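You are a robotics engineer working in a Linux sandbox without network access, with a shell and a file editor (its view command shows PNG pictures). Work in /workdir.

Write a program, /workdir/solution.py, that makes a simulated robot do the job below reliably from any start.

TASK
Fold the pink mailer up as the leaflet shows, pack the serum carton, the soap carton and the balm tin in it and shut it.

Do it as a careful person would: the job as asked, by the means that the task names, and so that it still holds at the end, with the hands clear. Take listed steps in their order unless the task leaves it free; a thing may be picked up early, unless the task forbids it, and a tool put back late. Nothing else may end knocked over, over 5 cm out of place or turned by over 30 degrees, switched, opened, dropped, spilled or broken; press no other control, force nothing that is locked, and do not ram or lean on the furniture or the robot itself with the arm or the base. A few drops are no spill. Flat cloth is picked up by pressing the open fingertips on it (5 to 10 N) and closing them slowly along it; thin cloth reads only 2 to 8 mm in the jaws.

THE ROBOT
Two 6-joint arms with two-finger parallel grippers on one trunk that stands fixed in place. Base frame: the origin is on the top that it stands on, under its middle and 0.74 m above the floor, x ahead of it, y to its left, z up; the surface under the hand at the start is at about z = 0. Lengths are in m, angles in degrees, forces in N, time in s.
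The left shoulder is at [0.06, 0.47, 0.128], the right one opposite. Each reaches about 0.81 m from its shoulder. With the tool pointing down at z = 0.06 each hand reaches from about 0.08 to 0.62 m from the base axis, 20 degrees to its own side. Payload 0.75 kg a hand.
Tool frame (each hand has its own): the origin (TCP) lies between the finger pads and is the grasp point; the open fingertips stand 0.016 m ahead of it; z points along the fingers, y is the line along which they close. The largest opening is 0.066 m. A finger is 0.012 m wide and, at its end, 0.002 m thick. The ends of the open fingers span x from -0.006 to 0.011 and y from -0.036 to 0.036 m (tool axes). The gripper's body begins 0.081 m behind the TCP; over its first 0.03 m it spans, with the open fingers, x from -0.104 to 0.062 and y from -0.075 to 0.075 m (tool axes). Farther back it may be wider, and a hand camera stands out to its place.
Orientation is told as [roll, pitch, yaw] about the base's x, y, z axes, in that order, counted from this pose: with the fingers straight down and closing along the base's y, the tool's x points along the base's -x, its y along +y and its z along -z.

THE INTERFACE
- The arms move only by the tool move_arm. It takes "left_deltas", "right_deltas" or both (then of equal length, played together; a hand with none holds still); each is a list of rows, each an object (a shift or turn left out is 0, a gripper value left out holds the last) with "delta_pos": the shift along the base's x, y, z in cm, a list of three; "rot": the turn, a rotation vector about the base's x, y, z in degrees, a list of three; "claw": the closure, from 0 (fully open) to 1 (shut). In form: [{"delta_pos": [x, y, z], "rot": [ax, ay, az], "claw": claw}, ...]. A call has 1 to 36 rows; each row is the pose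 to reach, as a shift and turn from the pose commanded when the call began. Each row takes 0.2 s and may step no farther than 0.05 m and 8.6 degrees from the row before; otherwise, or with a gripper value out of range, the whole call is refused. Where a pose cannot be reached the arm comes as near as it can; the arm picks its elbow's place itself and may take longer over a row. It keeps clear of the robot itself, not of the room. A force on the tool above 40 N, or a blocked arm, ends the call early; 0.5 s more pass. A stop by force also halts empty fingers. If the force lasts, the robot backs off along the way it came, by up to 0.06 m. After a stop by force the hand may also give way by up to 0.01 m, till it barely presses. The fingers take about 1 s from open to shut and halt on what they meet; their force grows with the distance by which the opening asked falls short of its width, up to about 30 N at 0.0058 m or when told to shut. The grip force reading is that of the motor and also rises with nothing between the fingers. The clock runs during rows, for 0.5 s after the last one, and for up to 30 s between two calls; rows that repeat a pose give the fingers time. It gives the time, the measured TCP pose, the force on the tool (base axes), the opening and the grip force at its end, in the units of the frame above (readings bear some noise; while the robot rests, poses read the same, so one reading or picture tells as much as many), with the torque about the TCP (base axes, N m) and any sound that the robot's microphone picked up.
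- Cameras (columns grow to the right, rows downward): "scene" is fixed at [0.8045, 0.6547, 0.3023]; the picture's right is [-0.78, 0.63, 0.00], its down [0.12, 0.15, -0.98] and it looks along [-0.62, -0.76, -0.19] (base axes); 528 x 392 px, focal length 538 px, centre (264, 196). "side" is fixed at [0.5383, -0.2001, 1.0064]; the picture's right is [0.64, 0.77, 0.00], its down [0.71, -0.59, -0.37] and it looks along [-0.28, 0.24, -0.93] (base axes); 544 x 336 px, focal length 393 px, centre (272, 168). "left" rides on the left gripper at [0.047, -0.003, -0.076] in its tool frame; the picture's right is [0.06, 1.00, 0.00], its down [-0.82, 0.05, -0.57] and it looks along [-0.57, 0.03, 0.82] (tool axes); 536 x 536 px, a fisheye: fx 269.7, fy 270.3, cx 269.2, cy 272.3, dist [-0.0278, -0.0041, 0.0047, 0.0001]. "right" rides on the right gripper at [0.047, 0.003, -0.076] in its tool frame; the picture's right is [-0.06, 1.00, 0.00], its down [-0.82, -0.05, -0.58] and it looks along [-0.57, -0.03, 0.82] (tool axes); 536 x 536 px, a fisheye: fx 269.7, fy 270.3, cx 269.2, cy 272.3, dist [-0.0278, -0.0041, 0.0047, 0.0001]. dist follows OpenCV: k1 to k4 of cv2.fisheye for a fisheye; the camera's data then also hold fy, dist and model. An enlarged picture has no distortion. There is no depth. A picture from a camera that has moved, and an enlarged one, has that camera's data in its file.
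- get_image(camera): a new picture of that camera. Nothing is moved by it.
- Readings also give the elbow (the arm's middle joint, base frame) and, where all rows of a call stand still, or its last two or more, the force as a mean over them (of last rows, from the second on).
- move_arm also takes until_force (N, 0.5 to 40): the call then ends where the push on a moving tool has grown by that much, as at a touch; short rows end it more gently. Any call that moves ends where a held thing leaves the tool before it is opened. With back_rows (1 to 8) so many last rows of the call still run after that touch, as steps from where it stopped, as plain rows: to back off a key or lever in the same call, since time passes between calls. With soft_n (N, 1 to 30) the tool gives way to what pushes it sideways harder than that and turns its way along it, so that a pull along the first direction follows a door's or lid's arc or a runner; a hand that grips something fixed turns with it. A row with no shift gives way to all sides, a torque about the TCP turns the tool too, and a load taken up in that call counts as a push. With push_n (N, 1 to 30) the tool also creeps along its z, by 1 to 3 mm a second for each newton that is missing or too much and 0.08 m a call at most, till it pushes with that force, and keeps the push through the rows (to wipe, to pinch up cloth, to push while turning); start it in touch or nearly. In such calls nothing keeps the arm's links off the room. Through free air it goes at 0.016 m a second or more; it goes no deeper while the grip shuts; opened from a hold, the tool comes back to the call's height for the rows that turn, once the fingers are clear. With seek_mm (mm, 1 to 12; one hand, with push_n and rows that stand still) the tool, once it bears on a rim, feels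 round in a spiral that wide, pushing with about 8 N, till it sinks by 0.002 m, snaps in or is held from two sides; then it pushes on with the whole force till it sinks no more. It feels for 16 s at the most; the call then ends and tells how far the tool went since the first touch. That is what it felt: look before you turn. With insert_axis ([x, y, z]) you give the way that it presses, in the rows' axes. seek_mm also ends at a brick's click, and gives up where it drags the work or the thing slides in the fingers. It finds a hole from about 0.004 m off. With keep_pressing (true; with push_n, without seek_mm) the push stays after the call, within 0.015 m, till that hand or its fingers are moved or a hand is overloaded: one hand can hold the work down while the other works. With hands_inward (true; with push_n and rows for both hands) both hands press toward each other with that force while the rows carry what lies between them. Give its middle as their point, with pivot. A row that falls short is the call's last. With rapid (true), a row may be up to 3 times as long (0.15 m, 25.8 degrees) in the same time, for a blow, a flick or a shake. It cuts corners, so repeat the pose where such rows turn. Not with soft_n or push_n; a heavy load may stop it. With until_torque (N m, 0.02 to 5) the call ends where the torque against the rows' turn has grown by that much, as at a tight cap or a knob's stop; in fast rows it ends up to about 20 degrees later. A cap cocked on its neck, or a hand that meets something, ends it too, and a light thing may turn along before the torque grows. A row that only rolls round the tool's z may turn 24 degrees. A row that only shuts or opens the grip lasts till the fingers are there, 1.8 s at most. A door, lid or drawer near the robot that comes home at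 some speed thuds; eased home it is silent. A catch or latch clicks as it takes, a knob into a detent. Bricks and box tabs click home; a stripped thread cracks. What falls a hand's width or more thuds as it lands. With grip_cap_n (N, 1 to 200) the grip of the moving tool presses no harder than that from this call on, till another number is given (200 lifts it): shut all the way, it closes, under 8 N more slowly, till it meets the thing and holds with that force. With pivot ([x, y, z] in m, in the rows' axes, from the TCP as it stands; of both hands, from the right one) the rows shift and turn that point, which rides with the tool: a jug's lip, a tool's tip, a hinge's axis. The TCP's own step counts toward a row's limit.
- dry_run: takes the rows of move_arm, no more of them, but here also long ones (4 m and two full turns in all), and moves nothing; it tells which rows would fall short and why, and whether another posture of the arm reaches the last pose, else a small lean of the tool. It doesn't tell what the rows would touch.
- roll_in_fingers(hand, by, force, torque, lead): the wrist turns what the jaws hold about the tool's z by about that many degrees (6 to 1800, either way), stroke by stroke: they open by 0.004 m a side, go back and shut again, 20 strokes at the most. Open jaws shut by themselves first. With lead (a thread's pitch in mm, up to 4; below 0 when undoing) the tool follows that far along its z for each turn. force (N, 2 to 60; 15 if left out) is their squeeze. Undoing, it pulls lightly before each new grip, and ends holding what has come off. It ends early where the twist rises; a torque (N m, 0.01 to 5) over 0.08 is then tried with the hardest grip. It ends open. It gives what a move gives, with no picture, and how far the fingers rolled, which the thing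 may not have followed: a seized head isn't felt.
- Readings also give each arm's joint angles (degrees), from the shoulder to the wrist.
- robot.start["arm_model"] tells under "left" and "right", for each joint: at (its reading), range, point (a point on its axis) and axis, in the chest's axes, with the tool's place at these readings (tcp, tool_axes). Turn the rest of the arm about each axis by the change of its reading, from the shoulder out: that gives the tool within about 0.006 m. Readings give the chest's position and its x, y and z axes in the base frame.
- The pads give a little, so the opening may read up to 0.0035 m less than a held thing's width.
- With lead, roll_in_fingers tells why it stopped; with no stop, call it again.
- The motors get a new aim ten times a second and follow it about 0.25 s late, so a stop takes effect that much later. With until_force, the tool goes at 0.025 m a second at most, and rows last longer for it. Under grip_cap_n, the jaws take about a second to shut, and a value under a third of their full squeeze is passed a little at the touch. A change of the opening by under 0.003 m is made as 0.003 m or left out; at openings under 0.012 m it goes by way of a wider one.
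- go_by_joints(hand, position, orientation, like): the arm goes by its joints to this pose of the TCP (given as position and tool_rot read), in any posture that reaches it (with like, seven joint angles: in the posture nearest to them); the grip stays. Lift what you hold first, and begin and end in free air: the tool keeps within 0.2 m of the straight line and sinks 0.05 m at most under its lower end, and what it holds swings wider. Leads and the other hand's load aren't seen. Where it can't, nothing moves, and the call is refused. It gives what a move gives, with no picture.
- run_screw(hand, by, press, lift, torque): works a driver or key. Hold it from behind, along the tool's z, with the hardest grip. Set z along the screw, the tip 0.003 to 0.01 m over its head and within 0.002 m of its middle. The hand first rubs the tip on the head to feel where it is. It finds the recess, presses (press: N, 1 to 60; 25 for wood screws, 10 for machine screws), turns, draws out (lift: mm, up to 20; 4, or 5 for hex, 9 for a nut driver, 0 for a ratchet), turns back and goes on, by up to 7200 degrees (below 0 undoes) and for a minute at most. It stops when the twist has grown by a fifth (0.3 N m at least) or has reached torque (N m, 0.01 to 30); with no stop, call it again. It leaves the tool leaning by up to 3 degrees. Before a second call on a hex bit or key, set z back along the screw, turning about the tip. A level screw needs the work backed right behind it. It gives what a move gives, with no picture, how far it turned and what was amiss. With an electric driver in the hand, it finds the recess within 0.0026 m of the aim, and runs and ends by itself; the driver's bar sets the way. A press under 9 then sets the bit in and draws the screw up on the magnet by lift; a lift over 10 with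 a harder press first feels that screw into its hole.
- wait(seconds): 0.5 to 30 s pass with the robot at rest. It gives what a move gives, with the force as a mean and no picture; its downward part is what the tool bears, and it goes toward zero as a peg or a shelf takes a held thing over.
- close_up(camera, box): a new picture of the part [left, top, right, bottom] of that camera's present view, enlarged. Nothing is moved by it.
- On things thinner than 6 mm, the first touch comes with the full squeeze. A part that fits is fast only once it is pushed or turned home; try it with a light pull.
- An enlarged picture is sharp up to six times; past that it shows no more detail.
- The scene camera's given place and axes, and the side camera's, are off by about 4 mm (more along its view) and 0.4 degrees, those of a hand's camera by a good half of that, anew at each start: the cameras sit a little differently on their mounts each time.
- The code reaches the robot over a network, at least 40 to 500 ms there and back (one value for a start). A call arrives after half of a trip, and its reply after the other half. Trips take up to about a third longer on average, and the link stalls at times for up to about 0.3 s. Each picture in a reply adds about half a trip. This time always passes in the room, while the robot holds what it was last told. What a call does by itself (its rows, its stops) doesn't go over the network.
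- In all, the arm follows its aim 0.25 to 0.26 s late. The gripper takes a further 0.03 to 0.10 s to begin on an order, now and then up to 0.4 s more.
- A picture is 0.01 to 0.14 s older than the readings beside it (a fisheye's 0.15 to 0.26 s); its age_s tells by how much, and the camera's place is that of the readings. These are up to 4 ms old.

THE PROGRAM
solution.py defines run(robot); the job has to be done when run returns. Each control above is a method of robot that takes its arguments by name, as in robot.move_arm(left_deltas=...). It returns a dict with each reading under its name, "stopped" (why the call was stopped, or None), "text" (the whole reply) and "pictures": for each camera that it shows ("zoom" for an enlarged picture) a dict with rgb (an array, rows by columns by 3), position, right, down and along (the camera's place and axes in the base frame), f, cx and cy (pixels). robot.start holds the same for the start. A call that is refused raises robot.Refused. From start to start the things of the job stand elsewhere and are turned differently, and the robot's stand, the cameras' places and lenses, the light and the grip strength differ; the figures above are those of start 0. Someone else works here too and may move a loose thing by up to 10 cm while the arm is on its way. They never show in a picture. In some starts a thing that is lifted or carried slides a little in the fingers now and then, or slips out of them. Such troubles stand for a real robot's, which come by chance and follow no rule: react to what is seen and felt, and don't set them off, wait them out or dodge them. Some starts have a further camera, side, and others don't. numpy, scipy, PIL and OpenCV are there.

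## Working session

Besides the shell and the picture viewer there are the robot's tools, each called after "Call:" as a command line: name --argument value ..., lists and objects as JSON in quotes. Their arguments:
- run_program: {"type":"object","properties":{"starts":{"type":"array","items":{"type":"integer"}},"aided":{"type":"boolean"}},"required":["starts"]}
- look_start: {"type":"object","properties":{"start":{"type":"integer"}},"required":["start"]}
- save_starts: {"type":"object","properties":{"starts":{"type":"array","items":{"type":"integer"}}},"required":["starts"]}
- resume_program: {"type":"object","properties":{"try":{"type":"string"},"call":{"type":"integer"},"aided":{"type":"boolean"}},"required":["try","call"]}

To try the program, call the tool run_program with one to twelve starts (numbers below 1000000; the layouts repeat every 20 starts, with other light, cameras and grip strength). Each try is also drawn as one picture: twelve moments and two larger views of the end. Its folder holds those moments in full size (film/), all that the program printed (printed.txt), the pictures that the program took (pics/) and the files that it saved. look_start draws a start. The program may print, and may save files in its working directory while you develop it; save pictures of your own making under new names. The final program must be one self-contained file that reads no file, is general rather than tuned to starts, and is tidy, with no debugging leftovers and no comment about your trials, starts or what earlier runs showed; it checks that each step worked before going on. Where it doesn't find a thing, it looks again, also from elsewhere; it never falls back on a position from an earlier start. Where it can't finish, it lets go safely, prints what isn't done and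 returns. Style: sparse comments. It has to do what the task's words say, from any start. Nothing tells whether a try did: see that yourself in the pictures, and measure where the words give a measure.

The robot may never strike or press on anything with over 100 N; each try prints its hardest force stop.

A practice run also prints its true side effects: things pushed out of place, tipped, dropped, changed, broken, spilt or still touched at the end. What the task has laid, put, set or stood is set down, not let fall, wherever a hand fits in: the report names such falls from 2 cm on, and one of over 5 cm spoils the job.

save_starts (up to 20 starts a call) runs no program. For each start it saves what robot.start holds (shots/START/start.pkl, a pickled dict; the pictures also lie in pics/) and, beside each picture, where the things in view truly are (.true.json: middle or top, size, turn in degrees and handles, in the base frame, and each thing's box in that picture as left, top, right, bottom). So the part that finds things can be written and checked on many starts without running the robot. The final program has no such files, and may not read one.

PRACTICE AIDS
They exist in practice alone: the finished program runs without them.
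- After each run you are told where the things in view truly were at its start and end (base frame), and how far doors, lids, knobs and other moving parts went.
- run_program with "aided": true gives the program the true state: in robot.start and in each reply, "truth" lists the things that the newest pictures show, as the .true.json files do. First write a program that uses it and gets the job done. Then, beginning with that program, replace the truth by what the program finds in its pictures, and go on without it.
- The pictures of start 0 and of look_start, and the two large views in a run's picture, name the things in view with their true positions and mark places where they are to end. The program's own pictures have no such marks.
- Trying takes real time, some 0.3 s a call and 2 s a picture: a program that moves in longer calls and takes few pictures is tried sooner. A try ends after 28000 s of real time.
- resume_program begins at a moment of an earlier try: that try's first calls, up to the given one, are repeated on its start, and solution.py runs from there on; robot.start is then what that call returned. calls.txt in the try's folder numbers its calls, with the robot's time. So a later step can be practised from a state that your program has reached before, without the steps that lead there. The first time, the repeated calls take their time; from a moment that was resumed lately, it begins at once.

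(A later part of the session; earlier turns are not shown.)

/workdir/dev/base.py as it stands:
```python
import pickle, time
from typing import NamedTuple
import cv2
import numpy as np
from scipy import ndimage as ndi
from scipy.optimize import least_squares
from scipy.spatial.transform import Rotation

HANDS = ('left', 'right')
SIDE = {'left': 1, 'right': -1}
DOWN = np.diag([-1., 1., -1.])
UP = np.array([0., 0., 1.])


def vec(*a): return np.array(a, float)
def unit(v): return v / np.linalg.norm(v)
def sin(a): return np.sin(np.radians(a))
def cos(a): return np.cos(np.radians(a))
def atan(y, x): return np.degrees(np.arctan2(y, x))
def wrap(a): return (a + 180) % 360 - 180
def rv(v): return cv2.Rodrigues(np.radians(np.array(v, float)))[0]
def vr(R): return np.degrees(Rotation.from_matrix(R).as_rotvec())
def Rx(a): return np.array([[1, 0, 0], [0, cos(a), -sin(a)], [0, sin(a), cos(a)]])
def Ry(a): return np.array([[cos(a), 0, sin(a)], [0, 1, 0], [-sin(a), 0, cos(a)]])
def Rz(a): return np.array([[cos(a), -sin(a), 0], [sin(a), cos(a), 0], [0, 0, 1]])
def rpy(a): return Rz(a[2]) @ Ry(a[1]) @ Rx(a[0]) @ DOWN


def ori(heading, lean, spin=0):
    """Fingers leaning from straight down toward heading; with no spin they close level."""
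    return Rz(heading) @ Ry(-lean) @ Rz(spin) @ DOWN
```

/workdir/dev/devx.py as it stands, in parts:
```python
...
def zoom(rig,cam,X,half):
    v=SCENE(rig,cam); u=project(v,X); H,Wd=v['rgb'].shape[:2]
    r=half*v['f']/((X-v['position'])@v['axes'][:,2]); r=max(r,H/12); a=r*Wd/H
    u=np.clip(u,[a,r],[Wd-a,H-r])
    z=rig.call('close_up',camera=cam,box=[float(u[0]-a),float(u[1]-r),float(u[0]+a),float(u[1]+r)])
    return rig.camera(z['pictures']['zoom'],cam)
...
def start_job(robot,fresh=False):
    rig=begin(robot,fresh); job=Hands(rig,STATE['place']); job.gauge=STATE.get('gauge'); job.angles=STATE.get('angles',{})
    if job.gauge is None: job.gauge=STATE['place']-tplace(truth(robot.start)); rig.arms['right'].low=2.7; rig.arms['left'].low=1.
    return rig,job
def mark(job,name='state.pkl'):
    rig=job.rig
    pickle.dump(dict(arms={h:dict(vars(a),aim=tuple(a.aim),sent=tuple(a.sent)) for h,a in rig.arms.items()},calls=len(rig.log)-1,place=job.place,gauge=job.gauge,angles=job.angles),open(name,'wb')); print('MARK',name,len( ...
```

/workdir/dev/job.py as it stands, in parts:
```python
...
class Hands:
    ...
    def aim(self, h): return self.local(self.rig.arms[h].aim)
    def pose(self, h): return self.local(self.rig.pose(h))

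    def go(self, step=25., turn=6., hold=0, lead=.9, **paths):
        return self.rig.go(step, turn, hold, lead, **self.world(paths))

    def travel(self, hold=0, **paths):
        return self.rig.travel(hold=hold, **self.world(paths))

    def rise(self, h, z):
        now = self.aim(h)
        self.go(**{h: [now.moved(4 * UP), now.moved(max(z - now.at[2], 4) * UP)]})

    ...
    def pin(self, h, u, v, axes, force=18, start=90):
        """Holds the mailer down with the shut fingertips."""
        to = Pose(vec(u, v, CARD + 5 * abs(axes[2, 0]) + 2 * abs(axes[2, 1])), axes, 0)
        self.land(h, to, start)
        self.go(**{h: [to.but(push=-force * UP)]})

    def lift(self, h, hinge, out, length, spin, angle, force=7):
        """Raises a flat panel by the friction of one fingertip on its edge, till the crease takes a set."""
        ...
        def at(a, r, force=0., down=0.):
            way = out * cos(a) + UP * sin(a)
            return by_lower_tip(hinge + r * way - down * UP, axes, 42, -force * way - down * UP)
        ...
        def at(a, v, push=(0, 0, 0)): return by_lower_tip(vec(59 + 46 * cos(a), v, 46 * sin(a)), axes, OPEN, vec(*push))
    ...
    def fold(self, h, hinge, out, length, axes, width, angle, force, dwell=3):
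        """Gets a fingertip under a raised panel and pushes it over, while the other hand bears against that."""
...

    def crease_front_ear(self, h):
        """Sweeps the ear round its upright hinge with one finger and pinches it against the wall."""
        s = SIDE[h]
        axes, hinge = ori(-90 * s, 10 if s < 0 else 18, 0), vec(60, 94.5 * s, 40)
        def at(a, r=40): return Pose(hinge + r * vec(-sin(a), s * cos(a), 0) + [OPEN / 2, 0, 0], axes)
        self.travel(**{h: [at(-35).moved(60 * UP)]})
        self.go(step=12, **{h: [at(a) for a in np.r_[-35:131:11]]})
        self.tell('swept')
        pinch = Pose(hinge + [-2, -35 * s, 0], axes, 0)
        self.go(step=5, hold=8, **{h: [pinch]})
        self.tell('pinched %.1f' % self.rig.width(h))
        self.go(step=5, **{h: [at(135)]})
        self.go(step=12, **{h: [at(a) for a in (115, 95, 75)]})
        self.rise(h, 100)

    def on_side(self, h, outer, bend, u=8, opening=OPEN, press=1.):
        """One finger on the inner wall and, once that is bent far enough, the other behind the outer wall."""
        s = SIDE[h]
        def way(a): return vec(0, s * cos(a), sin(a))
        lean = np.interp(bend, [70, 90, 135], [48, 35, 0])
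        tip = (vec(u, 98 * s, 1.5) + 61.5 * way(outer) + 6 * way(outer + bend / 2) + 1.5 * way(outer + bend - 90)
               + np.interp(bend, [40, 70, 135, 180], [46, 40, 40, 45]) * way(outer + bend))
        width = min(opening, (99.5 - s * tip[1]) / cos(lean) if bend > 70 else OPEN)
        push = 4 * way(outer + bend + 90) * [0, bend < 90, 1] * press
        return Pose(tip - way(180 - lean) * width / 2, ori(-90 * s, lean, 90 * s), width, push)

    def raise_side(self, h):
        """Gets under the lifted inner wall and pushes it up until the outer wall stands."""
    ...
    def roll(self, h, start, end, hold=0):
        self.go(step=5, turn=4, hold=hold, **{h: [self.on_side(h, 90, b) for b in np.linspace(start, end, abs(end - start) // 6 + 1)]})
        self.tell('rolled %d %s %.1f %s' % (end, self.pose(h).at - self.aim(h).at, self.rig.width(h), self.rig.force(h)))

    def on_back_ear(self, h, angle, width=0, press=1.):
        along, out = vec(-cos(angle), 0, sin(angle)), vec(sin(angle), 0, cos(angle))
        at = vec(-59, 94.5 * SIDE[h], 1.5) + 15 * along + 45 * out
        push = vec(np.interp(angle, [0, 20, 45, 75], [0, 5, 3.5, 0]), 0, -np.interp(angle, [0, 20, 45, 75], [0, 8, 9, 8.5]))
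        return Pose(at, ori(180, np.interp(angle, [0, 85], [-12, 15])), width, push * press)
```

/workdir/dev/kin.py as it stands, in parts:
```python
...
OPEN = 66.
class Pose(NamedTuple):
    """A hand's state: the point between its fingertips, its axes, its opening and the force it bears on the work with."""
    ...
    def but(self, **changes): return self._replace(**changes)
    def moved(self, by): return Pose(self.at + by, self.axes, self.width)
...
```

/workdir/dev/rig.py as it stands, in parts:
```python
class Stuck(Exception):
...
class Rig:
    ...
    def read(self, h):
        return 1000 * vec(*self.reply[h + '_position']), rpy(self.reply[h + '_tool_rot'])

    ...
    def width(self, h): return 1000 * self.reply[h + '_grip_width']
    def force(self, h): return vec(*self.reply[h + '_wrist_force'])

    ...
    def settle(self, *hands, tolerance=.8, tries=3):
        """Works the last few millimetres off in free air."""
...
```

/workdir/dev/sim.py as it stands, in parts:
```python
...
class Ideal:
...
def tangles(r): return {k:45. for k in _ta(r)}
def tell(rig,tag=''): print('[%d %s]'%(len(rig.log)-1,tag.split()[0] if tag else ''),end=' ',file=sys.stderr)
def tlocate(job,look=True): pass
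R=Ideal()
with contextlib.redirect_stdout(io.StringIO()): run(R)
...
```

Call:
resume_program --try "034_start4" --call 39 --aided true

```text
start 4: the program ran to its end; ended at 201 s after 66 calls; force stops 0; side effects: mailer is still touched; picture: runs/035_start4/film.png
truly, at the start (base frame, m): pink mailer middle [0.277, -0.128, 0.002], turned 93.0 degrees; serum carton middle [0.198, 0.23, 0.024], turned 88.0 degrees; pink mailer inside top [0.273, -0.128, 0.003], turned 93.0 degrees; soap carton middle [0.268, 0.228, 0.02], turned 81.0 degrees; balm tin middle [0.341, 0.213, 0.02], turned 85.0 degrees; pink mailer right outer wall middle [0.27, 0.001, 0.002], turned to -0.0 degrees (shut 90.0, open 0.0); pink mailer right front ear middle [0.358, -0.001, 0.002], turned to -0.0 degrees (shut 90.0, open 0.0); pink mailer front wall middle [0.366, -0.122, 0.002], turned to 0.0 degrees (shut 90.0, open 0.0); pink mailer right wall top middle [0.268, 0.035, 0.002], turned to 0.0 degrees (shut 90.0, open 0.0); pink mailer right back ear middle [0.182, -0.012, 0.002], turned to 0.0 degrees (shut 90.0, open 0.0); pink mailer back wall middle [0.188, -0.133, 0.002], turned to -0.0 degrees (shut 90.0, open 0.0); pink mailer right inner wall middle [0.266, 0.068, 0.002], turned to 0.0 degrees (shut 90.0, open 0.0); order board middle [0.27, 0.224, 0.005], turned 85.0 degrees; pink mailer left outer wall middle [0.285, -0.256, 0.002], turned to -0.0 degrees (shut 90.0, open 0.0); pink mailer right lid wing middle [0.093, -0.029, 0.002], turned to 0.0 degrees (shut 90.0, open 0.0); pink mailer left front ear middle [0.373, -0.243, 0.002], turned to -0.0 degrees (shut 90.0, open 0.0)
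truly, at the end (base frame, m): pink mailer middle [0.275, -0.119, 0.002], turned 94.0 degrees; serum carton middle [0.198, 0.23, 0.024], turned 88.0 degrees; pink mailer inside top [0.271, -0.119, 0.003], turned 94.0 degrees; soap carton middle [0.268, 0.228, 0.02], turned 81.0 degrees; balm tin middle [0.341, 0.213, 0.02], turned 85.0 degrees; pink mailer front wall middle [0.338, -0.115, 0.031], turned to 82.2 degrees (shut 90.0, open 0.0); pink mailer back wall middle [0.185, -0.125, 0.002], turned to 0.0 degrees (shut 90.0, open 0.0); pink mailer left inner wall middle [0.283, -0.246, 0.08], turned to 11.8 degrees (shut 90.0, open 0.0); pink mailer right outer wall middle [0.266, 0.009, 0.002], turned to 0.0 degrees (shut 90.0, open 0.0); pink mailer left wall top middle [0.284, -0.259, 0.049], turned to 55.1 degrees (shut 90.0, open 0.0); pink mailer right back ear middle [0.179, -0.004, 0.002], turned to 1.1 degrees (shut 90.0, open 0.0); pink mailer right front ear middle [0.345, 0.002, 0.028], turned to -36.8 degrees (shut 90.0, open 0.0); pink mailer left back ear middle [0.193, -0.218, 0.028], turned to 92.8 degrees (shut 90.0, open 0.0); pink mailer left outer wall middle [0.283, -0.238, 0.024], turned to 46.3 degrees (shut 90.0, open 0.0); pink mailer right wall top middle [0.264, 0.043, 0.002], turned to 1.0 degrees (shut 90.0, open 0.0); pink mailer left front ear middle [0.363, -0.227, 0.028], turned to -44.4 degrees (shut 90.0, open 0.0)
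truly, parts that move: pink mailer right outer wall turns from 90 (shut) to 0 (open) degrees: -0 at the start, -0 to 0.4 on the way, 0 at the end; pink mailer right front ear turns from 90 (shut) to 0 (open) degrees: -0 at the start, -76.3 to -0 on the way, -36.8 at the end; pink mailer front wall turns from 90 (shut) to 0 (open) degrees: 0 at the start, 0 to 161 on the way, 82.2 at the end; pink mailer right wall top turns from 90 (shut) to 0 (open) degrees: 0 at the start, 0 to 1.2 on the way, 1 at the end; pink mailer right back ear turns from 90 (shut) to 0 (open) degrees: 0 at the start, 0 to 1.3 on the way, 1.1 at the end; pink mailer back wall turns from 90 (shut) to 0 (open) degrees: -0 at the start, -0.1 to 0.2 on the way, 0 at the end; pink mailer right inner wall turns from 90 (shut) to 0 (open) degrees: 0 at the start, 0 to 0 on the way, -0 at the end; pink mailer left outer wall turns from 90 (shut) to 0 (open) degrees: -0 at the start, -0 to 85.4 on the way, 46.3 at the end
 frea+=-76.3 frea-=-76.3 front=161.0
4 front [ 275.  -123.     3.6] z2 t0 baea+=1.3 frea+=-36.9 frea-=-36.9 front=83.8 to+=1.2
MARK s1.pkl 5
land left 0.3 [0.9 0.3 7.6]; 13 pinned [ 274.7 -120.9    3.9] z2 t0 baea+=1.2 frea+=-36.9 frea-=-36.9 front=83.6 to+=1.1 wi+=1.3
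land right 1.7 [ 0.1 -0.8 10.7]; 20 top [-1.1 -9.7  8.2] [ 274.7 -121.     3.8] z2 t0 baea+=1.2 baea-=51.0 to+=1.1 wi+=1.3
21 lifted [ 274.7 -121.     3.8] z2 t0 baea+=1.2 baea-=22.7 to+=1.1 wi+=1.3
24 pressed [0.8 1.1 1.5] [-0.4 -2.2  5.3] [-0.8  3.5 24.9] [ 274.7 -121.     3.8] z2 t0 baea+=1.2 baea-=172.0 to+=1.1 wi+=1.3
25 ear [ 274.7 -121.     3.8] z2 t0 baea+=1.2 baea-=92.9 to+=1.1 wi+=1.3
land left 0.3 [0.2 1.1 7.3]; 34 pinned [ 274.8 -119.6    3.7] z2 t0 baea+=1.2 baea-=92.9 frea+=-36.9 front=83.6 to+=1.1
36 swept [ 274.8 -120.     3.8] z2 t0 baea+=1.2 frea+=-36.9 frea-=-36.8 front=83.5 to+=1.0
37 pinched 1.8 [ 274.8 -120.     3.8] z2 t0 baea+=1.2 baea-=92.9 frea+=-36.8 frea-=-36.8 front=88.9 to+=1.0
40 front ear [ 274.8 -120.     3.8] z2 t0 baea+=1.2 frea+=-36.8 frea-=-36.8 front=83.8 to+=1.0
land right 2.0 [-2.2 -1.8 15. ]; 46 top [-1.1 -4.5  0.3] [ 274.8 -120.     3.8] z2 t0 baea+=1.2 baea-=92.8 frea+=-36.8 frea-=-36.8 front=83.7 in-=27.6 ou-=7.9 to+=1.0 to-=28.3
47 lifted [ 274.8 -120.     3.8] z2 t0 baea+=1.2 baea-=92.8 frea+=-36.8 frea-=-36.8 front=83.7 in-=17.9 ou-=19.1 to+=1.0 to-=19.5
land left 0.4 [ 0.7 -1.2  6. ]; 56 pinned [ 274.6 -119.     3.8] z2 t0 baea+=1.2 baea-=92.8 frea+=-36.8 frea-=-36.8 front=83.7 in-=8.9 ou-=3.0 to+=1.0 to-=8.6
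MARK s2.pkl 56
59 side up [-0.7  0.4 -1. ] [ 274.6 -119.     3.8] z2 t0 baea+=1.1 baea-=92.8 frea+=-36.8 frea-=-44.3 front=82.0 in-=21.0 ou-=85.4 to+=1.0 to-=23.9
60 rolled 80 [-0.9 -1.6 -2.9] 60.6 [ 0.2 -1.4  0.2] [ 274.6 -119.     3.8] z2 t0 baea+=1.1 baea-=92.8 frea+=-36.8 frea-=-44.4 front=82.0 in-=26.2 ou-=85.4 to+=1.0 to-=60.7
61 rolled 120 [-1.7 -3.5 -3.8] 41.4 [-1.4 -3.6  1.4] [ 274.6 -119.     3.8] z2 t0 baea+=1.1 baea-=92.8 frea+=-36.8 frea-=-44.5 front=82.1 in-=23.2 ou-=83.6 to+=1.0 to-=102.6
63 rolled 60 [-3.3 -1.7 -4.3] 65.9 [ 0.3 -0.9 -2.5] [ 274.6 -119.     3.8] z2 t0 baea+=1.1 baea-=92.8 frea+=-36.8 frea-=-44.4 front=82.2 in-=13.2 ou-=79.2 to+=1.0 to-=64.3
64 let go [ 274.6 -119.     3.8] z2 t0 baea+=1.1 baea-=92.8 frea+=-36.8 frea-=-44.4 front=82.2 in-=11.8 ou-=46.3 to+=1.0 to-=55.1
66  [ 274.6 -119.     3.8] z2 t0 baea+=1.1 baea-=92.8 frea+=-36.8 frea-=-44.4 front=82.2 in-=11.8 ou-=46.3 to+=1.0 to-=55.1
MARK state.pkl 66
```

```bash
cd /workdir; python3 - <<'E'
import re
s=open('dev/job.py').read()
s=s.replace("[at(-35).moved(60 * UP)]","[at(-65).moved(60 * UP)]").replace("np.r_[-35:131:11]","np.r_[-65:131:13]")
s+='''
    def raise_back(self, h):
        grip = self.on_back_ear(h, 0, 24, 0)
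        self.travel(**{h: [grip.moved(50 * UP)]})
        self.go(step=12, **{h: [grip]})
        self.rig.settle(h)
        self.go(hold=4, **{h: [grip.but(width=0)]})
        self.tell('ear held %.1f' % self.rig.width(h))
        for a, b in ((0, 30), (30, 60), (60, 84)):
            self.go(step=4, turn=3, **{h: [self.on_back_ear(h, a) for a in np.arange(a + 3, b + 1, 3)]})
            self.tell('back %d %s %s' % (b, self.pose(h).at - self.aim(h).at, self.rig.force(h)))
'''
open('dev/job.py','w').write(s)
E
cat > dev/gx.py <<'E'
def repin(job,h,u,v,axes,start=20):
    job.rise(h,start); job.pin(h,u,v,axes,start=start); tlocate(job); job.tell('pinned')
def back_ear(job,h):
    s=SIDE[h]; a=(h,vec(-88,94.5*s,0),vec(0,s,0),55.8)
    job.lift(*a,90*s,62); job.tell('lifted')
    job.fold(*a,ori(-90*s,42,90*s),0,173,2,3); job.tell('ear'); job.rise(h,130); job.angles['back ear',s]=93
def front_ear(job,h):
    A=job.angles; del A['front']
    job.crease_front_ear(h); job.tell('front ear'); A['front']=85; A['front ear',SIDE[h]]=93
E
echo "base.py kin.py rig.py model.py vision.py calib.py job.py devx.py gx.py" > dev/LIB
cat > dev/g2.py <<'E'
def run(robot):
    rig,job=start_job(robot); A=job.angles
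    try:
        A['front']=85; A['front ear',-1]=A['front ear',1]=-37
        grip=ori(-65,35,90)
        repin(job,'left',-88,45,grip); job.travel(right=[Pose(vec(0,-180,110),ori(90,8,-90))])
        back_ear(job,'right')
        repin(job,'left',-18,45,grip)
        front_ear(job,'right')
        job.lift('right',vec(-18,162.5*-1,0),vec(0,-1,0),62.7,-90,70,9); job.tell('lifted'); job.rise('right',90)
        repin(job,'left',-12,12,ori(-75,30,90)); mark(job,'s2.pkl')
        job.raise_side('right'); job.roll('right',35,120,5)
        job.roll('right',120,60); job.go(step=12,right=[job.on_side('right',a,55,press=0) for a in (75,60,45,30)]); job.tell('let go')
        job.rise('right',140); A['outer',-1]=46; A['top',-1]=55; A['inner',-1]=12
        job.rise('left',130); job.travel(left=[job.aim('left').moved(vec(60,150,0))])
        grip=ori(90,8,180)
        job.pin('right',-88,-38,grip,start=140); tlocate(job)
        back_ear(job,'left')
        repin(job,'right',-18,-38,grip)
        front_ear(job,'left'); mark(job,'s3.pkl')
        job.travel(left=[Pose(vec(-40,130,130),ori(180,0))])
        job.rise('right',130); job.pin('right',10,-5,ori(90,36,-90),start=130); tlocate(job); mark(job,'s4.pkl')
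        del A['back ear',1]
        job.raise_back('left'); A['back']=84
        job.rise('right',130); zoom(rig,'scene',vec(272,-120,70),150); job.tell('free'); mark(job,'s5.pkl')
    finally: mark(job); pickle.dump(rig.log,open('log.pkl','wb'))
E
./mk g2.py '035*' s1.pkl; python3 dev/sim.py resume
```

```text
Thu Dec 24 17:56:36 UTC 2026

dry ok 92 calls 190 s[5 pinned] [12 top] [13 lifted] [16 pressed] [17 ear] [23 pinned] [25 swept] [26 pinched] [29 front] [35 top] [36 lifted] [42 pinned] [45 side] 
!! call 46 right 5 from frea- row 12 at [ -5. -28.   0.]
[46 rolled] 
!! call 47 right 6 from frea- row 0 at [ -5. -21.   0.]
[47 rolled] [48 let] 
!! call 50 left 1 from frea+ row 0 at [-116.   25.  -97.]
[61 top] [62 lifted] [65 pressed] [66 ear] 
!! call 69 right 5 from in- row 0 at [-72.  25. -97.]

!! call 70 right 3 from in- row 1 at [-72.  -8. -97.]

!! call 71 right 1 from in- row 3 at [-72.  -8. -97.]

!! call 72 right 1 from in- row 0 at [-72.   8. -97.]
[72 pinned] [74 swept] [75 pinched] [78 front] 
!! call 80 right 2 from in- row 0 at [-72.  -8. -97.]

!! call 82 right 0 from in- row 6 at [  16.  -67. -112.]

!! call 83 right 1 from ou- row 3 at [ -8. -75. -88.]

!! call 84 right 0 from ou- row 0 at [-25. -75. -88.]
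[87 ear] [88 back] [89 back] 
!! call 90 left 2 from frea+ row 5 at [ 15.   3. -32.]
[90 back] 
!! call 91 right 0 from in- row 2 at [ 16. -75. -96.]

!! call 91 hands clear by 15 at row 0
[92 free] 
```

```bash
cd /workdir; python3 - <<'E'
s=open('dev/job.py').read()
i=s.index("    def on_back_ear")
s=s[:i]+'''    def on_back_ear(self, h, angle, width=0, press=1.):
        along, out = vec(-cos(angle), 0, sin(angle)), vec(sin(angle), 0, cos(angle))
        at = vec(-59, 94.5 * SIDE[h], 1.5) + 20 * along + 42 * out
        push = vec(np.interp(angle, [0, 25, 50, 80], [0, 6, 4, 0]), 0, -np.interp(angle, [0, 25, 50, 80], [0, 7, 10, 9]))
        return Pose(at, ori(180, np.interp(angle, [0, 85], [-15, 8])), width, push * press)

    def take_back_ear(self, h):
        grip = self.on_back_ear(h, 0, 24, 0)
        self.travel(**{h: [grip.moved(50 * UP)]})
        self.go(step=12, **{h: [grip]})
        self.rig.settle(h)
        self.go(hold=4, **{h: [grip.but(width=0)]})
        self.tell('ear held %.1f' % self.rig.width(h))

    def raise_back(self, h, start, end):
        self.go(step=4, turn=3, **{h: [self.on_back_ear(h, a) for a in np.arange(start + 3, end + 1, 3)]})
        self.tell('back %d %s %s' % (end, self.pose(h).at - self.aim(h).at, self.rig.force(h)))
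'''
s=s.replace("ori(180, np.interp(angle, [0, 85], [-15, 8]))","ori(180, np.interp(angle, [0, 85], [-15, 8]), 180)")
open('dev/job.py','w').write(s)
E
cat > dev/g2.py <<'E'
def run(robot):
    rig,job=start_job(robot); A=job.angles
    try:
        A['front']=85; A['front ear',-1]=A['front ear',1]=-37
        grip=ori(-65,35,90)
        repin(job,'left',-88,45,grip); job.travel(right=[Pose(vec(0,-180,110),ori(90,8,-90))])
        back_ear(job,'right')
        front_ear(job,'right')
        repin(job,'left',-18,12,ori(-75,30,90)); mark(job,'s2.pkl')
        job.lift('right',vec(-18,162.5*-1,0),vec(0,-1,0),62.7,-90,70,9); job.tell('lifted'); job.rise('right',90)
        job.raise_side('right')
        job.go(step=12,right=[job.on_side('right',a,25,press=0) for a in (75,60,45,30)]); job.tell('let go')
        job.rise('right',140); A['outer',-1]=46; A['top',-1]=10; A['inner',-1]=10
        job.rise('left',130); job.travel(left=[job.aim('left').moved(vec(60,150,0))])
        grip=ori(90,8,180)
        job.pin('right',-88,-38,grip,start=140); tlocate(job)
        back_ear(job,'left')
        front_ear(job,'left'); mark(job,'s3.pkl')
        job.travel(left=[Pose(vec(-70,130,130),ori(0,0))])
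        job.rise('right',130); job.pin('right',22,-20,ori(0,0),start=130); tlocate(job); mark(job,'s4.pkl')
        del A['back ear',1]
        job.take_back_ear('left'); job.raise_back('left',0,27); job.raise_back('left',27,54)
        job.rise('right',8); job.go(right=[job.aim('right').moved(vec(0,-40,0)),job.aim('right').moved(vec(0,-40,120))]); job.tell('free')
        job.raise_back('left',54,84); A['back']=84
        zoom(rig,'scene',vec(272,-120,70),150); job.tell('held'); mark(job,'s5.pkl')
    finally: mark(job); pickle.dump(rig.log,open('log.pkl','wb'))
E
./mk g2.py '035*' s1.pkl; python3 dev/sim.py resume
```

```text
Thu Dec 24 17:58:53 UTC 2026

dry ok 81 calls 171 s[5 pinned] [12 top] [13 lifted] [16 pressed] [17 ear] [20 swept] [21 pinched] [24 front] [29 pinned] [35 top] [36 lifted] [40 side] [41 let] 
!! call 43 left 3 from frea+ row 0 at [-125.   25.  -97.]
[54 top] [55 lifted] [58 pressed] [59 ear] [62 swept] [63 pinched] [66 front] [75 ear] [76 back] 
!! call 77 hands clear by 10 at row 6
[77 back] 
!! call 78 hands clear by 3 at row 1

!! call 79 right 6 from frea- row 1 at [  5. -24. -44.]

!! call 79 hands clear by 4 at row 2
[79 free] 
!! call 80 left 1 from frea+ row 9 at [-19.  -3. -32.]
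[80 back] [81 held] 
```

```bash
cd /workdir; sed -i "s/job.rise('right',8); job.go(right=\[job.aim('right').moved(vec(0,-40,0)),job.aim('right').moved(vec(0,-40,120))\])/job.go(right=[job.aim('right').moved(vec(*d)) for d in ((0,0,5),(0,-30,6),(0,-34,125))])/" dev/g2.py; ./mk g2.py '035*' s1.pkl; python3 dev/sim.py resume
```

```text
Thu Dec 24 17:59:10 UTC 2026

dry ok 80 calls 170 s[5 pinned] [12 top] [13 lifted] [16 pressed] [17 ear] [20 swept] [21 pinched] [24 front] [29 pinned] [35 top] [36 lifted] [40 side] [41 let] 
!! call 43 left 3 from frea+ row 0 at [-125.   25.  -97.]
[54 top] [55 lifted] [58 pressed] [59 ear] [62 swept] [63 pinched] [66 front] [75 ear] [76 back] 
!! call 77 hands clear by 10 at row 6
[77 back] 
!! call 78 hands clear by 3 at row 0
[78 free] 
!! call 79 left 1 from frea+ row 9 at [-19.  -3. -32.]
[79 back] [80 held] 
```

Call:
resume_program --try "035_start4" --call 44 --aided true

```text
start 4: the program crashed; ended at 234 s after 75 calls; force stops 1, the hardest at 42 N; side effects: mailer is still touched; mailer left back ear is still touched; picture: runs/036_start4/film.png
truly, at the start (base frame, m): pink mailer middle [0.277, -0.128, 0.002], turned 93.0 degrees; serum carton middle [0.198, 0.23, 0.024], turned 88.0 degrees; pink mailer inside top [0.273, -0.128, 0.003], turned 93.0 degrees; soap carton middle [0.268, 0.228, 0.02], turned 81.0 degrees; balm tin middle [0.341, 0.213, 0.02], turned 85.0 degrees; pink mailer right outer wall middle [0.27, 0.001, 0.002], turned to -0.0 degrees (shut 90.0, open 0.0); pink mailer right front ear middle [0.358, -0.001, 0.002], turned to -0.0 degrees (shut 90.0, open 0.0); pink mailer front wall middle [0.366, -0.122, 0.002], turned to 0.0 degrees (shut 90.0, open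 0.0); pink mailer right wall top middle [0.268, 0.035, 0.002], turned to 0.0 degrees (shut 90.0, open 0.0); pink mailer right back ear middle [0.182, -0.012, 0.002], turned to 0.0 degrees (shut 90.0, open 0.0); pink mailer back wall middle [0.188, -0.133, 0.002], turned to -0.0 degrees (shut 90.0, open 0.0); pink mailer right inner wall middle [0.266, 0.068, 0.002], turned to 0.0 degrees (shut 90.0, open 0.0); order board middle [0.27, 0.224, 0.005], turned 85.0 degrees; pink mailer left outer wall middle [0.285, -0.256, 0.002], turned to -0.0 degrees (shut 90.0, open 0.0); pink mailer right lid wing middle [0.093, -0.029, 0.002], turned to 0.0 degrees (shut 90.0, open 0.0); pink mailer left front ear middle [0.373, -0.243, 0.002], turned to -0.0 degrees (shut 90.0, open 0.0)
truly, at the end (base frame, m): pink mailer middle [0.275, -0.08, 0.002], turned 55.0 degrees; serum carton middle [0.198, 0.23, 0.024], turned 88.0 degrees; pink mailer inside top [0.272, -0.078, 0.003], turned 55.0 degrees; soap carton middle [0.268, 0.228, 0.02], turned 81.0 degrees; balm tin middle [0.341, 0.213, 0.02], turned 85.0 degrees; pink mailer left back ear middle [0.146, -0.113, 0.029], turned to 75.1 degrees (shut 90.0, open 0.0); pink mailer left outer wall middle [0.201, -0.186, 0.002], turned to 0.8 degrees (shut 90.0, open 0.0); pink mailer left wall top middle [0.181, -0.213, 0.002], turned to 0.3 degrees (shut 90.0, open 0.0); pink mailer back wall middle [0.202, -0.029, 0.003], turned to 3.6 degrees (shut 90.0, open 0.0); pink mailer left inner wall middle [0.162, -0.24, 0.003], turned to 0.4 degrees (shut 90.0, open 0.0); pink mailer left front ear middle [0.255, -0.214, 0.031], turned to 4.6 degrees (shut 90.0, open 0.0); pink mailer left lid wing middle [0.067, -0.067, 0.009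], turned to 0.1 degrees (shut 90.0, open 0.0); pink mailer front wall middle [0.327, -0.117, 0.032], turned to 82.5 degrees (shut 90.0, open 0.0); pink mailer lid middle [0.131, 0.022, 0.009], turned to -0.1 degrees (shut 90.0, open 0.0); pink mailer right back ear middle [0.274, 0.069, 0.004], turned to 0.9 degrees (shut 90.0, open 0.0); pink mailer tuck flap middle [0.062, 0.071, 0.014], turned to -0.7 degrees (shut 90.0, open 0.0)
truly, parts that move: pink mailer right outer wall turns from 90 (shut) to 0 (open) degrees: -0 at the start, -0 to 3.6 on the way, 0.4 at the end; pink mailer right front ear turns from 90 (shut) to 0 (open) degrees: -0 at the start, -76.3 to -0 on the way, -36.6 at the end; pink mailer front wall turns from 90 (shut) to 0 (open) degrees: 0 at the start, 0 to 161 on the way, 82.5 at the end; pink mailer right wall top turns from 90 (shut) to 0 (open) degrees: 0 at the start, 0 to 1.2 on the way, 1 at the end; pink mailer right back ear turns from 90 (shut) to 0 (open) degrees: 0 at the start, 0 to 3.5 on the way, 0.9 at the end; pink mailer back wall turns from 90 (shut) to 0 (open) degrees: -0 at the start, -0.2 to 26 on the way, 3.6 at the end; pink mailer right inner wall turns from 90 (shut) to 0 (open) degrees: 0 at the start, 0 to 1.1 on the way, 1.1 at the end; pink mailer left outer wall turns from 90 (shut) to 0 (open) degrees: -0 at the start, -14.8 to 0.8 on the way, 0.8 at the end
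.1 lid=2.9 ou+=0.8 ou-=-1.9 to-=1.1 wi+=2.1
land left 40.4 [-1.2 -3.3  9.6]; 37 pinned [267.4 -81.6  -0.4] z41 t32 back=23.6 baea+=1.2 baea-=92.5 frea+=-36.6 front=82.9 in-=1.1 lid=8.0 ou-=-1.5 to-=1.0
MARK s2.pkl 37
land right 1.8 [-1.6 -2.1 16.4]; 45 top [-0.8 -1.5  0.2] [ 288.8 -104.8  -31.2] z7 t5 back=5.6 baea+=1.0 baea-=92.4 frea+=-36.6 frea-=0.5 front=82.5 lid=-0.8 ou+=0.5
46 lifted [ 288.8 -104.8  -31.2] z7 t5 back=5.6 baea+=1.0 baea-=92.4 frea+=-36.6 frea-=0.5 front=82.5 lid=-0.8 ou+=0.5
50 side up [ 1.8  1.2 -3.3] [277.4 -74.  -33.1] z7 t5 back=6.0 baea+=0.9 baea-=92.4 frea+=-36.6 frea-=5.2 front=82.5 lid=-0.8 ou+=0.5
51 let go [277.4 -74.  -33.1] z7 t5 back=6.0 baea+=0.9 baea-=92.4 frea+=-36.6 frea-=4.8 front=82.5 lid=-0.8 ou+=0.5
land right 3.1 [0.  0.3 0.8]; land left 74.7 [-0.3 -0.6  0.6]; 69 top [-1.   3.  -0.7] [275.2 -79.8 -35.4] z2 t0 back=3.6 baea+=0.9 baea-=75.3 frea-=4.7 front=82.5 ou-=0.8 wi+=1.2
70 lifted [275.2 -80.  -35.3] z2 t0 back=3.6 baea+=0.9 baea-=75.3 frea-=4.7 front=82.5 ou-=0.8
73 pressed [  5.7 -12.9  34.5] [ 0.7 -0.6  1.1] [ 0.7  2.1 12. ] [274.9 -80.  -35.3] z2 t0 back=3.6 baea+=0.9 baea-=75.2 frea-=4.6 front=82.5 ou-=0.8 wi+=1.2
74 ear [275.  -80.4 -35.4] z2 t0 back=3.6 baea+=0.9 baea-=75.1 frea-=4.6 front=82.5 ou-=0.8
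MARK state.pkl 75
Traceback (most recent call last):
  File "solution.py", line 743, in run
    front_ear(job,'left'); mark(job,'s3.pkl')
    ~~~~~~~~~^^^^^^^^^^^^
  File "solution.py", line 723, in front_ear
    job.crease_front_ear(h); job.tell('front ear'); A['front']=85; A['front ear',SIDE[h]]=93
    ~~~~~~~~~~~~~~~~~~~~^^^
  File "solution.py", line 608, in crease_front_ear
    self.travel(**{h: [at(-65).moved(60 * UP)]})
    ~~~~~~~~~~~^^^^^^^^^^^^^^^^^^^^^^^^^^^^^^^^^
  File "solution.py", line 543, in travel
    return self.rig.travel(hold=hold, **self.world(paths))
           ~~~~~~~~~~~~~~~^^^^^^^^^^^^^^^^^^^^^^^^^^^^^^^^
  File "solution.py", line 231, in travel
    return self.go(step=45, turn=8, hold=hold, **fine)
           ~~~~~~~^^^^^^^^^^^^^^^^^^^^^^^^^^^^^^^^^^^^
  File "solution.py", line 206, in go
    raise Stuck('the %s hand cannot reach %s %s' % (h, to.at.round(), q.round()))
<run_path>.Stuck: the left hand cannot reach [399. -31. 107.] [ 48.  56.  11.  24. 107. -53.]
```

```bash
cd /workdir; head -20 runs/036_start4/printed.txt | cut -c1-260
```

```text
land left 0.6 [-0.6  2.2  6.2]; 8 pinned [ 274.7 -120.9    3.9] z2 t0 baea+=1.2 frea+=-36.9 frea-=-36.9 front=83.7 to+=1.1 wi+=1.3
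land right 1.8 [-0.2 -0.8 13.8]; 17 top [  0.1 -10.7   7.5] [ 274.5 -121.     3.8] z2 t0 baea+=1.2 baea-=47.5 to+=1.1 wi+=1.3
18 lifted [ 274.5 -121.     3.8] z2 t0 baea+=1.2 baea-=22.7 to+=1.1 wi+=1.3
21 pressed [ 0.5 -0.2  0.9] [-1.5 -7.2  9.8] [-1.7  5.5 26.5] [ 274.7 -121.     3.8] z2 t0 baea+=1.2 baea-=172.0 to+=1.1 wi+=1.3
22 ear [ 274.7 -121.     3.8] z2 t0 baea+=1.2 baea-=92.9 to+=1.1 wi+=1.3
25 swept [ 282.4 -103.2   12.1] z6 t2 baea+=2.8 frea-=27.6 front=112.0 in-=0.6 ou+=2.5 ou-=-10.3 to+=1.1 to-=7.4 wi+=2.3
26 pinched 0.0 [284.8 -91.   18.8] z4 t1 baea+=2.8 baea-=92.8 frea-=27.4 front=104.5 in-=0.6 ou+=1.9 ou-=-5.8 to-=4.4 wi+=1.4
STOP 140.0 stopped in row 2 (left hand): the force on the tool passed its limit at 42 N (the readings are from after the stop); the commanded pose is now the measured one 
29 front ear [248.2 -95.4  10.9] z37 t29 back=26.0 baea+=1.8 baea-=92.6 frea-=15.2 front=86.2 in-=1.1 lid=2.9 ou+=0.8 ou-=-1.9 to-=1.1 wi+=2.1
land left 40.4 [-1.2 -3.3  9.6]; 37 pinned [267.4 -81.6  -0.4] z41 t32 back=23.6 baea+=1.2 baea-=92.5 frea+=-36.6 front=82.9 in-=1.1 lid=8.0 ou-=-1.5 to-=1.0
MARK s2.pkl 37
land right 1.8 [-1.6 -2.1 16.4]; 45 top [-0.8 -1.5  0.2] [ 288.8 -104.8  -31.2] z7 t5 back=5.6 baea+=1.0 baea-=92.4 frea+=-36.6 frea-=0.5 front=82.5 lid=-0.8 ou+=0.5
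46 lifted [ 288.8 -104.8  -31.2] z7 t5 back=5.6 baea+=1.0 baea-=92.4 frea+=-36.6 frea-=0.5 front=82.5 lid=-0.8 ou+=0.5
50 side up [ 1.8  1.2 -3.3] [277.4 -74.  -33.1] z7 t5 back=6.0 baea+=0.9 baea-=92.4 frea+=-36.6 frea-=5.2 front=82.5 lid=-0.8 ou+=0.5
51 let go [277.4 -74.  -33.1] z7 t5 back=6.0 baea+=0.9 baea-=92.4 frea+=-36.6 frea-=4.8 front=82.5 lid=-0.8 ou+=0.5
land right 3.1 [0.  0.3 0.8]; land left 74.7 [-0.3 -0.6  0.6]; 69 top [-1.   3.  -0.7] [275.2 -79.8 -35.4] z2 t0 back=3.6 baea+=0.9 baea-=75.3 frea-=4.7 front=82.5 ou-=0.8 wi+=1.2
70 lifted [275.2 -80.  -35.3] z2 t0 back=3.6 baea+=0.9 baea-=75.3 frea-=4.7 front=82.5 ou-=0.8
73 pressed [  5.7 -12.9  34.5] [ 0.7 -0.6  1.1] [ 0.7  2.1 12. ] [274.9 -80.  -35.3] z2 t0 back=3.6 baea+=0.9 baea-=75.2 frea-=4.6 front=82.5 ou-=0.8 wi+=1.2
74 ear [275.  -80.4 -35.4] z2 t0 back=3.6 baea+=0.9 baea-=75.1 frea-=4.6 front=82.5 ou-=0.8
MARK state.pkl 75
```

View /workdir/runs/036_start4/film.png

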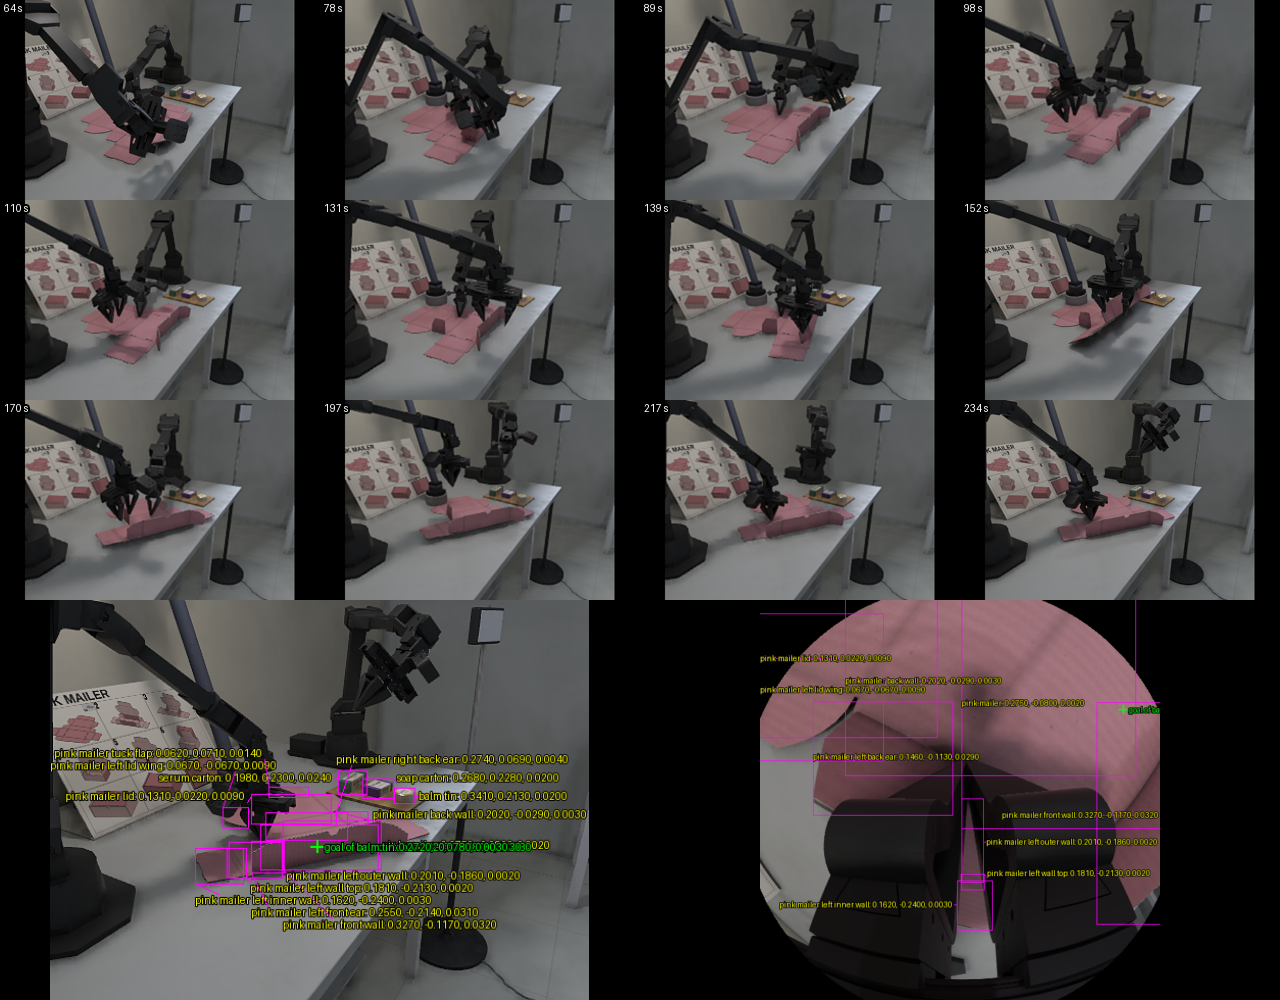

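```bash
cd /workdir; python3 - <<'E'
s=open('dev/job.py').read()
i=s.index("    def crease_front_ear"); j=s.index("    def on_side")
s=s[:i]+'''    def crease_front_ear(self, h):
        """Sweeps the ear round its upright hinge, low down, so that the wall stays where it is."""
        s = SIDE[h]
        def at(a, r=44, force=0.):
            way, normal = vec(-sin(a), s * cos(a), 0), vec(-cos(a), -s * sin(a), 0)
            return Pose(vec(60, 94.5 * s, 16) + r * way - 4 * normal, ori(-s * np.interp(a, [50, 160], [135, 45]), 38, 90 * s), 0, force * normal)
        self.travel(**{h: [at(-80).moved(70 * UP)]})
        self.go(step=12, **{h: [at(a, force=2 * (a > -30)) for a in np.r_[-80:61:10]]})
        self.tell('swept')
        self.go(step=8, hold=4, **{h: [at(a, force=2.5) for a in np.r_[70:181:10]]})
        self.tell('pressed %s' % (self.pose(h).at - self.aim(h).at))
        self.go(step=12, **{h: [at(a) for a in np.r_[160:69:-15]]})
        self.rise(h, 100)

'''+s[j:]
open('dev/job.py','w').write(s)
s=open('dev/g2.py').read()
s=s.replace("        front_ear(job,'right')\n","        repin(job,'left',-18,45,grip); mark(job,'s1.pkl')\n        front_ear(job,'right')\n")
s=s.replace("        front_ear(job,'left')","        repin(job,'right',-18,-20,ori(90,3,180)); front_ear(job,'left')")
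open('dev/g2.py','w').write(s)
s=open('dev/gx.py').read()
s=s.replace("A=job.angles; del A['front']","A=job.angles; A['front ear',SIDE[h]]=93").replace("job.tell('front ear');","job.tell('front ear'); check(job,('front ear',SIDE[h]),80,100);")
s+='''def check(job,k,lo,hi):
    if DRY: return
    a=tangles(job.rig.reply).get(k)
    if a is not None and not lo<=a<=hi: raise Stuck('%s at %s'%(k,a))
DRY=False
'''
open('dev/gx.py','w').write(s)
s=open('dev/sim.py').read()
s=s.replace("R=Ideal()","DRY=True\nR=Ideal()")
open('dev/sim.py','w').write(s)
E
./mk g2.py '035*' s1.pkl; python3 dev/sim.py resume
```

```text
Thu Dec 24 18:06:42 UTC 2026[5 pinned] [12 top] [13 lifted] [16 pressed] [17 ear] [23 pinned] [25 swept] Traceback (most recent call last):
  File "/workdir/dev/sim.py", line 70, in <module>
    with contextlib.redirect_stdout(io.StringIO()): run(R)
                                                    ~~~^^^
  File "/workdir/solution.py", line 738, in run
    front_ear(job,'right')
    ~~~~~~~~~^^^^^^^^^^^^^
  File "/workdir/solution.py", line 722, in front_ear
    job.crease_front_ear(h); job.tell('front ear'); check(job,('front ear',SIDE[h]),80,100); A['front']=85; A['front ear',SIDE[h]]=93
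    ~~~~~~~~~~~~~~~~~~~~^^^
  File "/workdir/solution.py", line 612, in crease_front_ear
    self.go(step=8, hold=4, **{h: [at(a, force=2.5) for a in np.r_[70:181:10]]})
    ~~~~~~~^^^^^^^^^^^^^^^^^^^^^^^^^^^^^^^^^^^^^^^^^^^^^^^^^^^^^^^^^^^^^^^^^^^^^
  File "/workdir/solution.py", line 540, in go
    return self.rig.go(step, turn, hold, lead, **self.world(paths))
           ~~~~~~~~~~~^^^^^^^^^^^^^^^^^^^^^^^^^^^^^^^^^^^^^^^^^^^^^
  File "/workdir/dev/sim.py", line 62, in _go
    r=_g(self,step,turn,hold,lead,**paths); self.robot.plan={}; return r
  File "/workdir/solution.py", line 206, in go
    raise Stuck('the %s hand cannot reach %s %s' % (h, to.at.round(), q.round()))
Stuck: the right hand cannot reach [ 308. -180.   16.] [ 45.   2. 141.  89.   5. -10.]
```

```bash
cd /workdir; python3 - <<'E'
s=open('dev/job.py').read()
i=s.index("    def crease_front_ear"); j=s.index("    def on_side")
s=s[:i]+'''    def sweep_front_ear(self, h):
        """Pushes the ear round its upright hinge, low down, so that the wall stays where it is."""
        s = SIDE[h]
        def at(a, force=0.):
            way, normal = vec(-sin(a), s * cos(a), 0), vec(-cos(a), -s * sin(a), 0)
            axes = ori(-s * np.interp(a, [40, 120], [135, 90]), 38, 90 * s)
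            return Pose(vec(60, 94.5 * s, 16) + 44 * way - 4 * normal, axes, 0, force * normal)
        self.travel(**{h: [at(-80).moved(70 * UP)]})
        self.go(step=12, **{h: [at(a, 2 * (a > -30)) for a in np.r_[-80:131:10]]})
        self.tell('swept')
        self.go(step=15, **{h: [at(a) for a in (110, 85, 60, 40)] + [at(40).moved(65 * UP)]})

    def crease_front_ear(self, h):
        """Brings the ear on round with one finger and pinches it against the wall."""
        s = SIDE[h]
        axes, hinge = ori(-90 * s, 10 if s < 0 else 18, 0), vec(60, 94.5 * s, 40)
        def at(a, r=40): return Pose(hinge + r * vec(-sin(a), s * cos(a), 0) + [OPEN / 2, 0, 0], axes)
        self.travel(**{h: [at(25).moved(45 * UP)]})
        self.tell('between')
        self.go(step=12, **{h: [at(a) for a in np.r_[25:131:15]]})
        pinch = Pose(hinge + [-2, -35 * s, 0], axes, 0)
        self.go(step=5, hold=8, **{h: [pinch]})
        self.tell('pinched %.1f' % self.rig.width(h))
        self.go(step=5, **{h: [at(135)]})
        self.go(step=12, **{h: [at(a) for a in (115, 95, 75)]})
        self.rise(h, 100)

'''+s[j:]
open('dev/job.py','w').write(s)
s=open('dev/gx.py').read()
s=s.replace("job.crease_front_ear(h);","job.sweep_front_ear(h); job.crease_front_ear(h);")
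open('dev/gx.py','w').write(s)
E
./mk g2.py '035*' s1.pkl; python3 dev/sim.py resume
```

```text
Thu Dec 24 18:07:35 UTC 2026

dry ok 96 calls 196 s[5 pinned] [12 top] [13 lifted] [16 pressed] [17 ear] [23 pinned] 
!! call 25 right 0 from frea- row 24 at [  9.  -1. -12.]
[25 swept] 
!! call 26 right 0 from frea- row 1 at [  3.   2. -16.]
[27 between] 
!! call 28 right 2 from frea- row 7 at [-5. 35. -0.]

!! call 29 right 1 from front row 2 at [ 8. -6. -8.]
[29 pinched] 
!! call 31 right 1 from frea- row 3 at [-2. 37. -4.]

!! call 32 right 5 from frea- row 0 at [-9. 34. -8.]
[32 front] [37 pinned] [43 top] [44 lifted] [48 side] [49 let] 
!! call 51 left 3 from frea+ row 0 at [-125.   25.  -97.]
[62 top] [63 lifted] [66 pressed] [67 ear] 
!! call 70 right 2 from in- row 0 at [-125.   25.  -97.]

!! call 73 right 7 from in- row 0 at [-125.   -0.  -97.]
[73 pinned] 
!! call 75 left 0 from frea+ row 23 at [-3. -6. -8.]
[75 swept] 
!! call 76 left 1 from frea+ row 2 at [-9.  1. -8.]
[77 between] 
!! call 78 left 1 from frea+ row 7 at [ -7. -37.  -4.]

!! call 78 hands clear by 14 at row 8

!! call 79 left 0 from front row 2 at [-9.  6. -8.]
[79 pinched] 
!! call 80 left 6 from frea+ row 1 at [ 13. -35. -24.]

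!! call 81 left 1 from frea+ row 3 at [ -3. -39.  -8.]

!! call 81 hands clear by 14 at row 1

!! call 82 left 6 from frea+ row 0 at [ -7. -33.  -4.]
[82 front] [91 ear] [92 back] 
!! call 93 hands clear by 10 at row 6
[93 back] 
!! call 94 hands clear by 3 at row 0
[94 free] 
!! call 95 left 1 from frea+ row 9 at [-19.  -3. -32.]
[95 back] [96 held] 
```

```bash
cd /workdir; sed -i "s/repin(job,'right',-18,-20,ori(90,3,180))/repin(job,'right',-18,-25,ori(90,3,145))/" dev/g2.py; ./mk g2.py '035*' s1.pkl; python3 dev/sim.py resume 2>&1 | grep -v "from fr" | grep .
```

```text
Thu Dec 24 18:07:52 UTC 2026
[5 pinned] [12 top] [13 lifted] [16 pressed] [17 ear] [23 pinned] 
[25 swept] 
[27 between] 
[29 pinched] 
[32 front] [37 pinned] [43 top] [44 lifted] [48 side] [49 let] 
[62 top] [63 lifted] [66 pressed] [67 ear] Traceback (most recent call last):
  File "/workdir/dev/sim.py", line 70, in <module>
    with contextlib.redirect_stdout(io.StringIO()): run(R)
                                                    ~~~^^^
  File "/workdir/solution.py", line 761, in run
    repin(job,'right',-18,-25,ori(90,3,145)); front_ear(job,'left'); mark(job,'s3.pkl')
    ~~~~~^^^^^^^^^^^^^^^^^^^^^^^^^^^^^^^^^^^
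  File "/workdir/solution.py", line 728, in repin
    job.rise(h,start); job.pin(h,u,v,axes,start=start); tlocate(job); job.tell('pinned')
                       ~~~~~~~^^^^^^^^^^^^^^^^^^^^^^^^
  File "/workdir/solution.py", line 561, in pin
    self.land(h, to, start)
    ~~~~~~~~~^^^^^^^^^^^^^^
  File "/workdir/solution.py", line 551, in land
    self.travel(**{h: [to.moved(start * UP)]})
    ~~~~~~~~~~~^^^^^^^^^^^^^^^^^^^^^^^^^^^^^^^
  File "/workdir/solution.py", line 543, in travel
    return self.rig.travel(hold=hold, **self.world(paths))
           ~~~~~~~~~~~~~~~^^^^^^^^^^^^^^^^^^^^^^^^^^^^^^^^
  File "/workdir/solution.py", line 231, in travel
    return self.go(step=45, turn=8, hold=hold, **fine)
           ~~~~~~~^^^^^^^^^^^^^^^^^^^^^^^^^^^^^^^^^^^^
  File "/workdir/dev/sim.py", line 62, in _go
    r=_g(self,step,turn,hold,lead,**paths); self.robot.plan={}; return r
  File "/workdir/solution.py", line 206, in go
    raise Stuck('the %s hand cannot reach %s %s' % (h, to.at.round(), q.round()))
Stuck: the right hand cannot reach [ 240. -153.   23.] [ 59.   9. 118.   3.  48. 170.]
```

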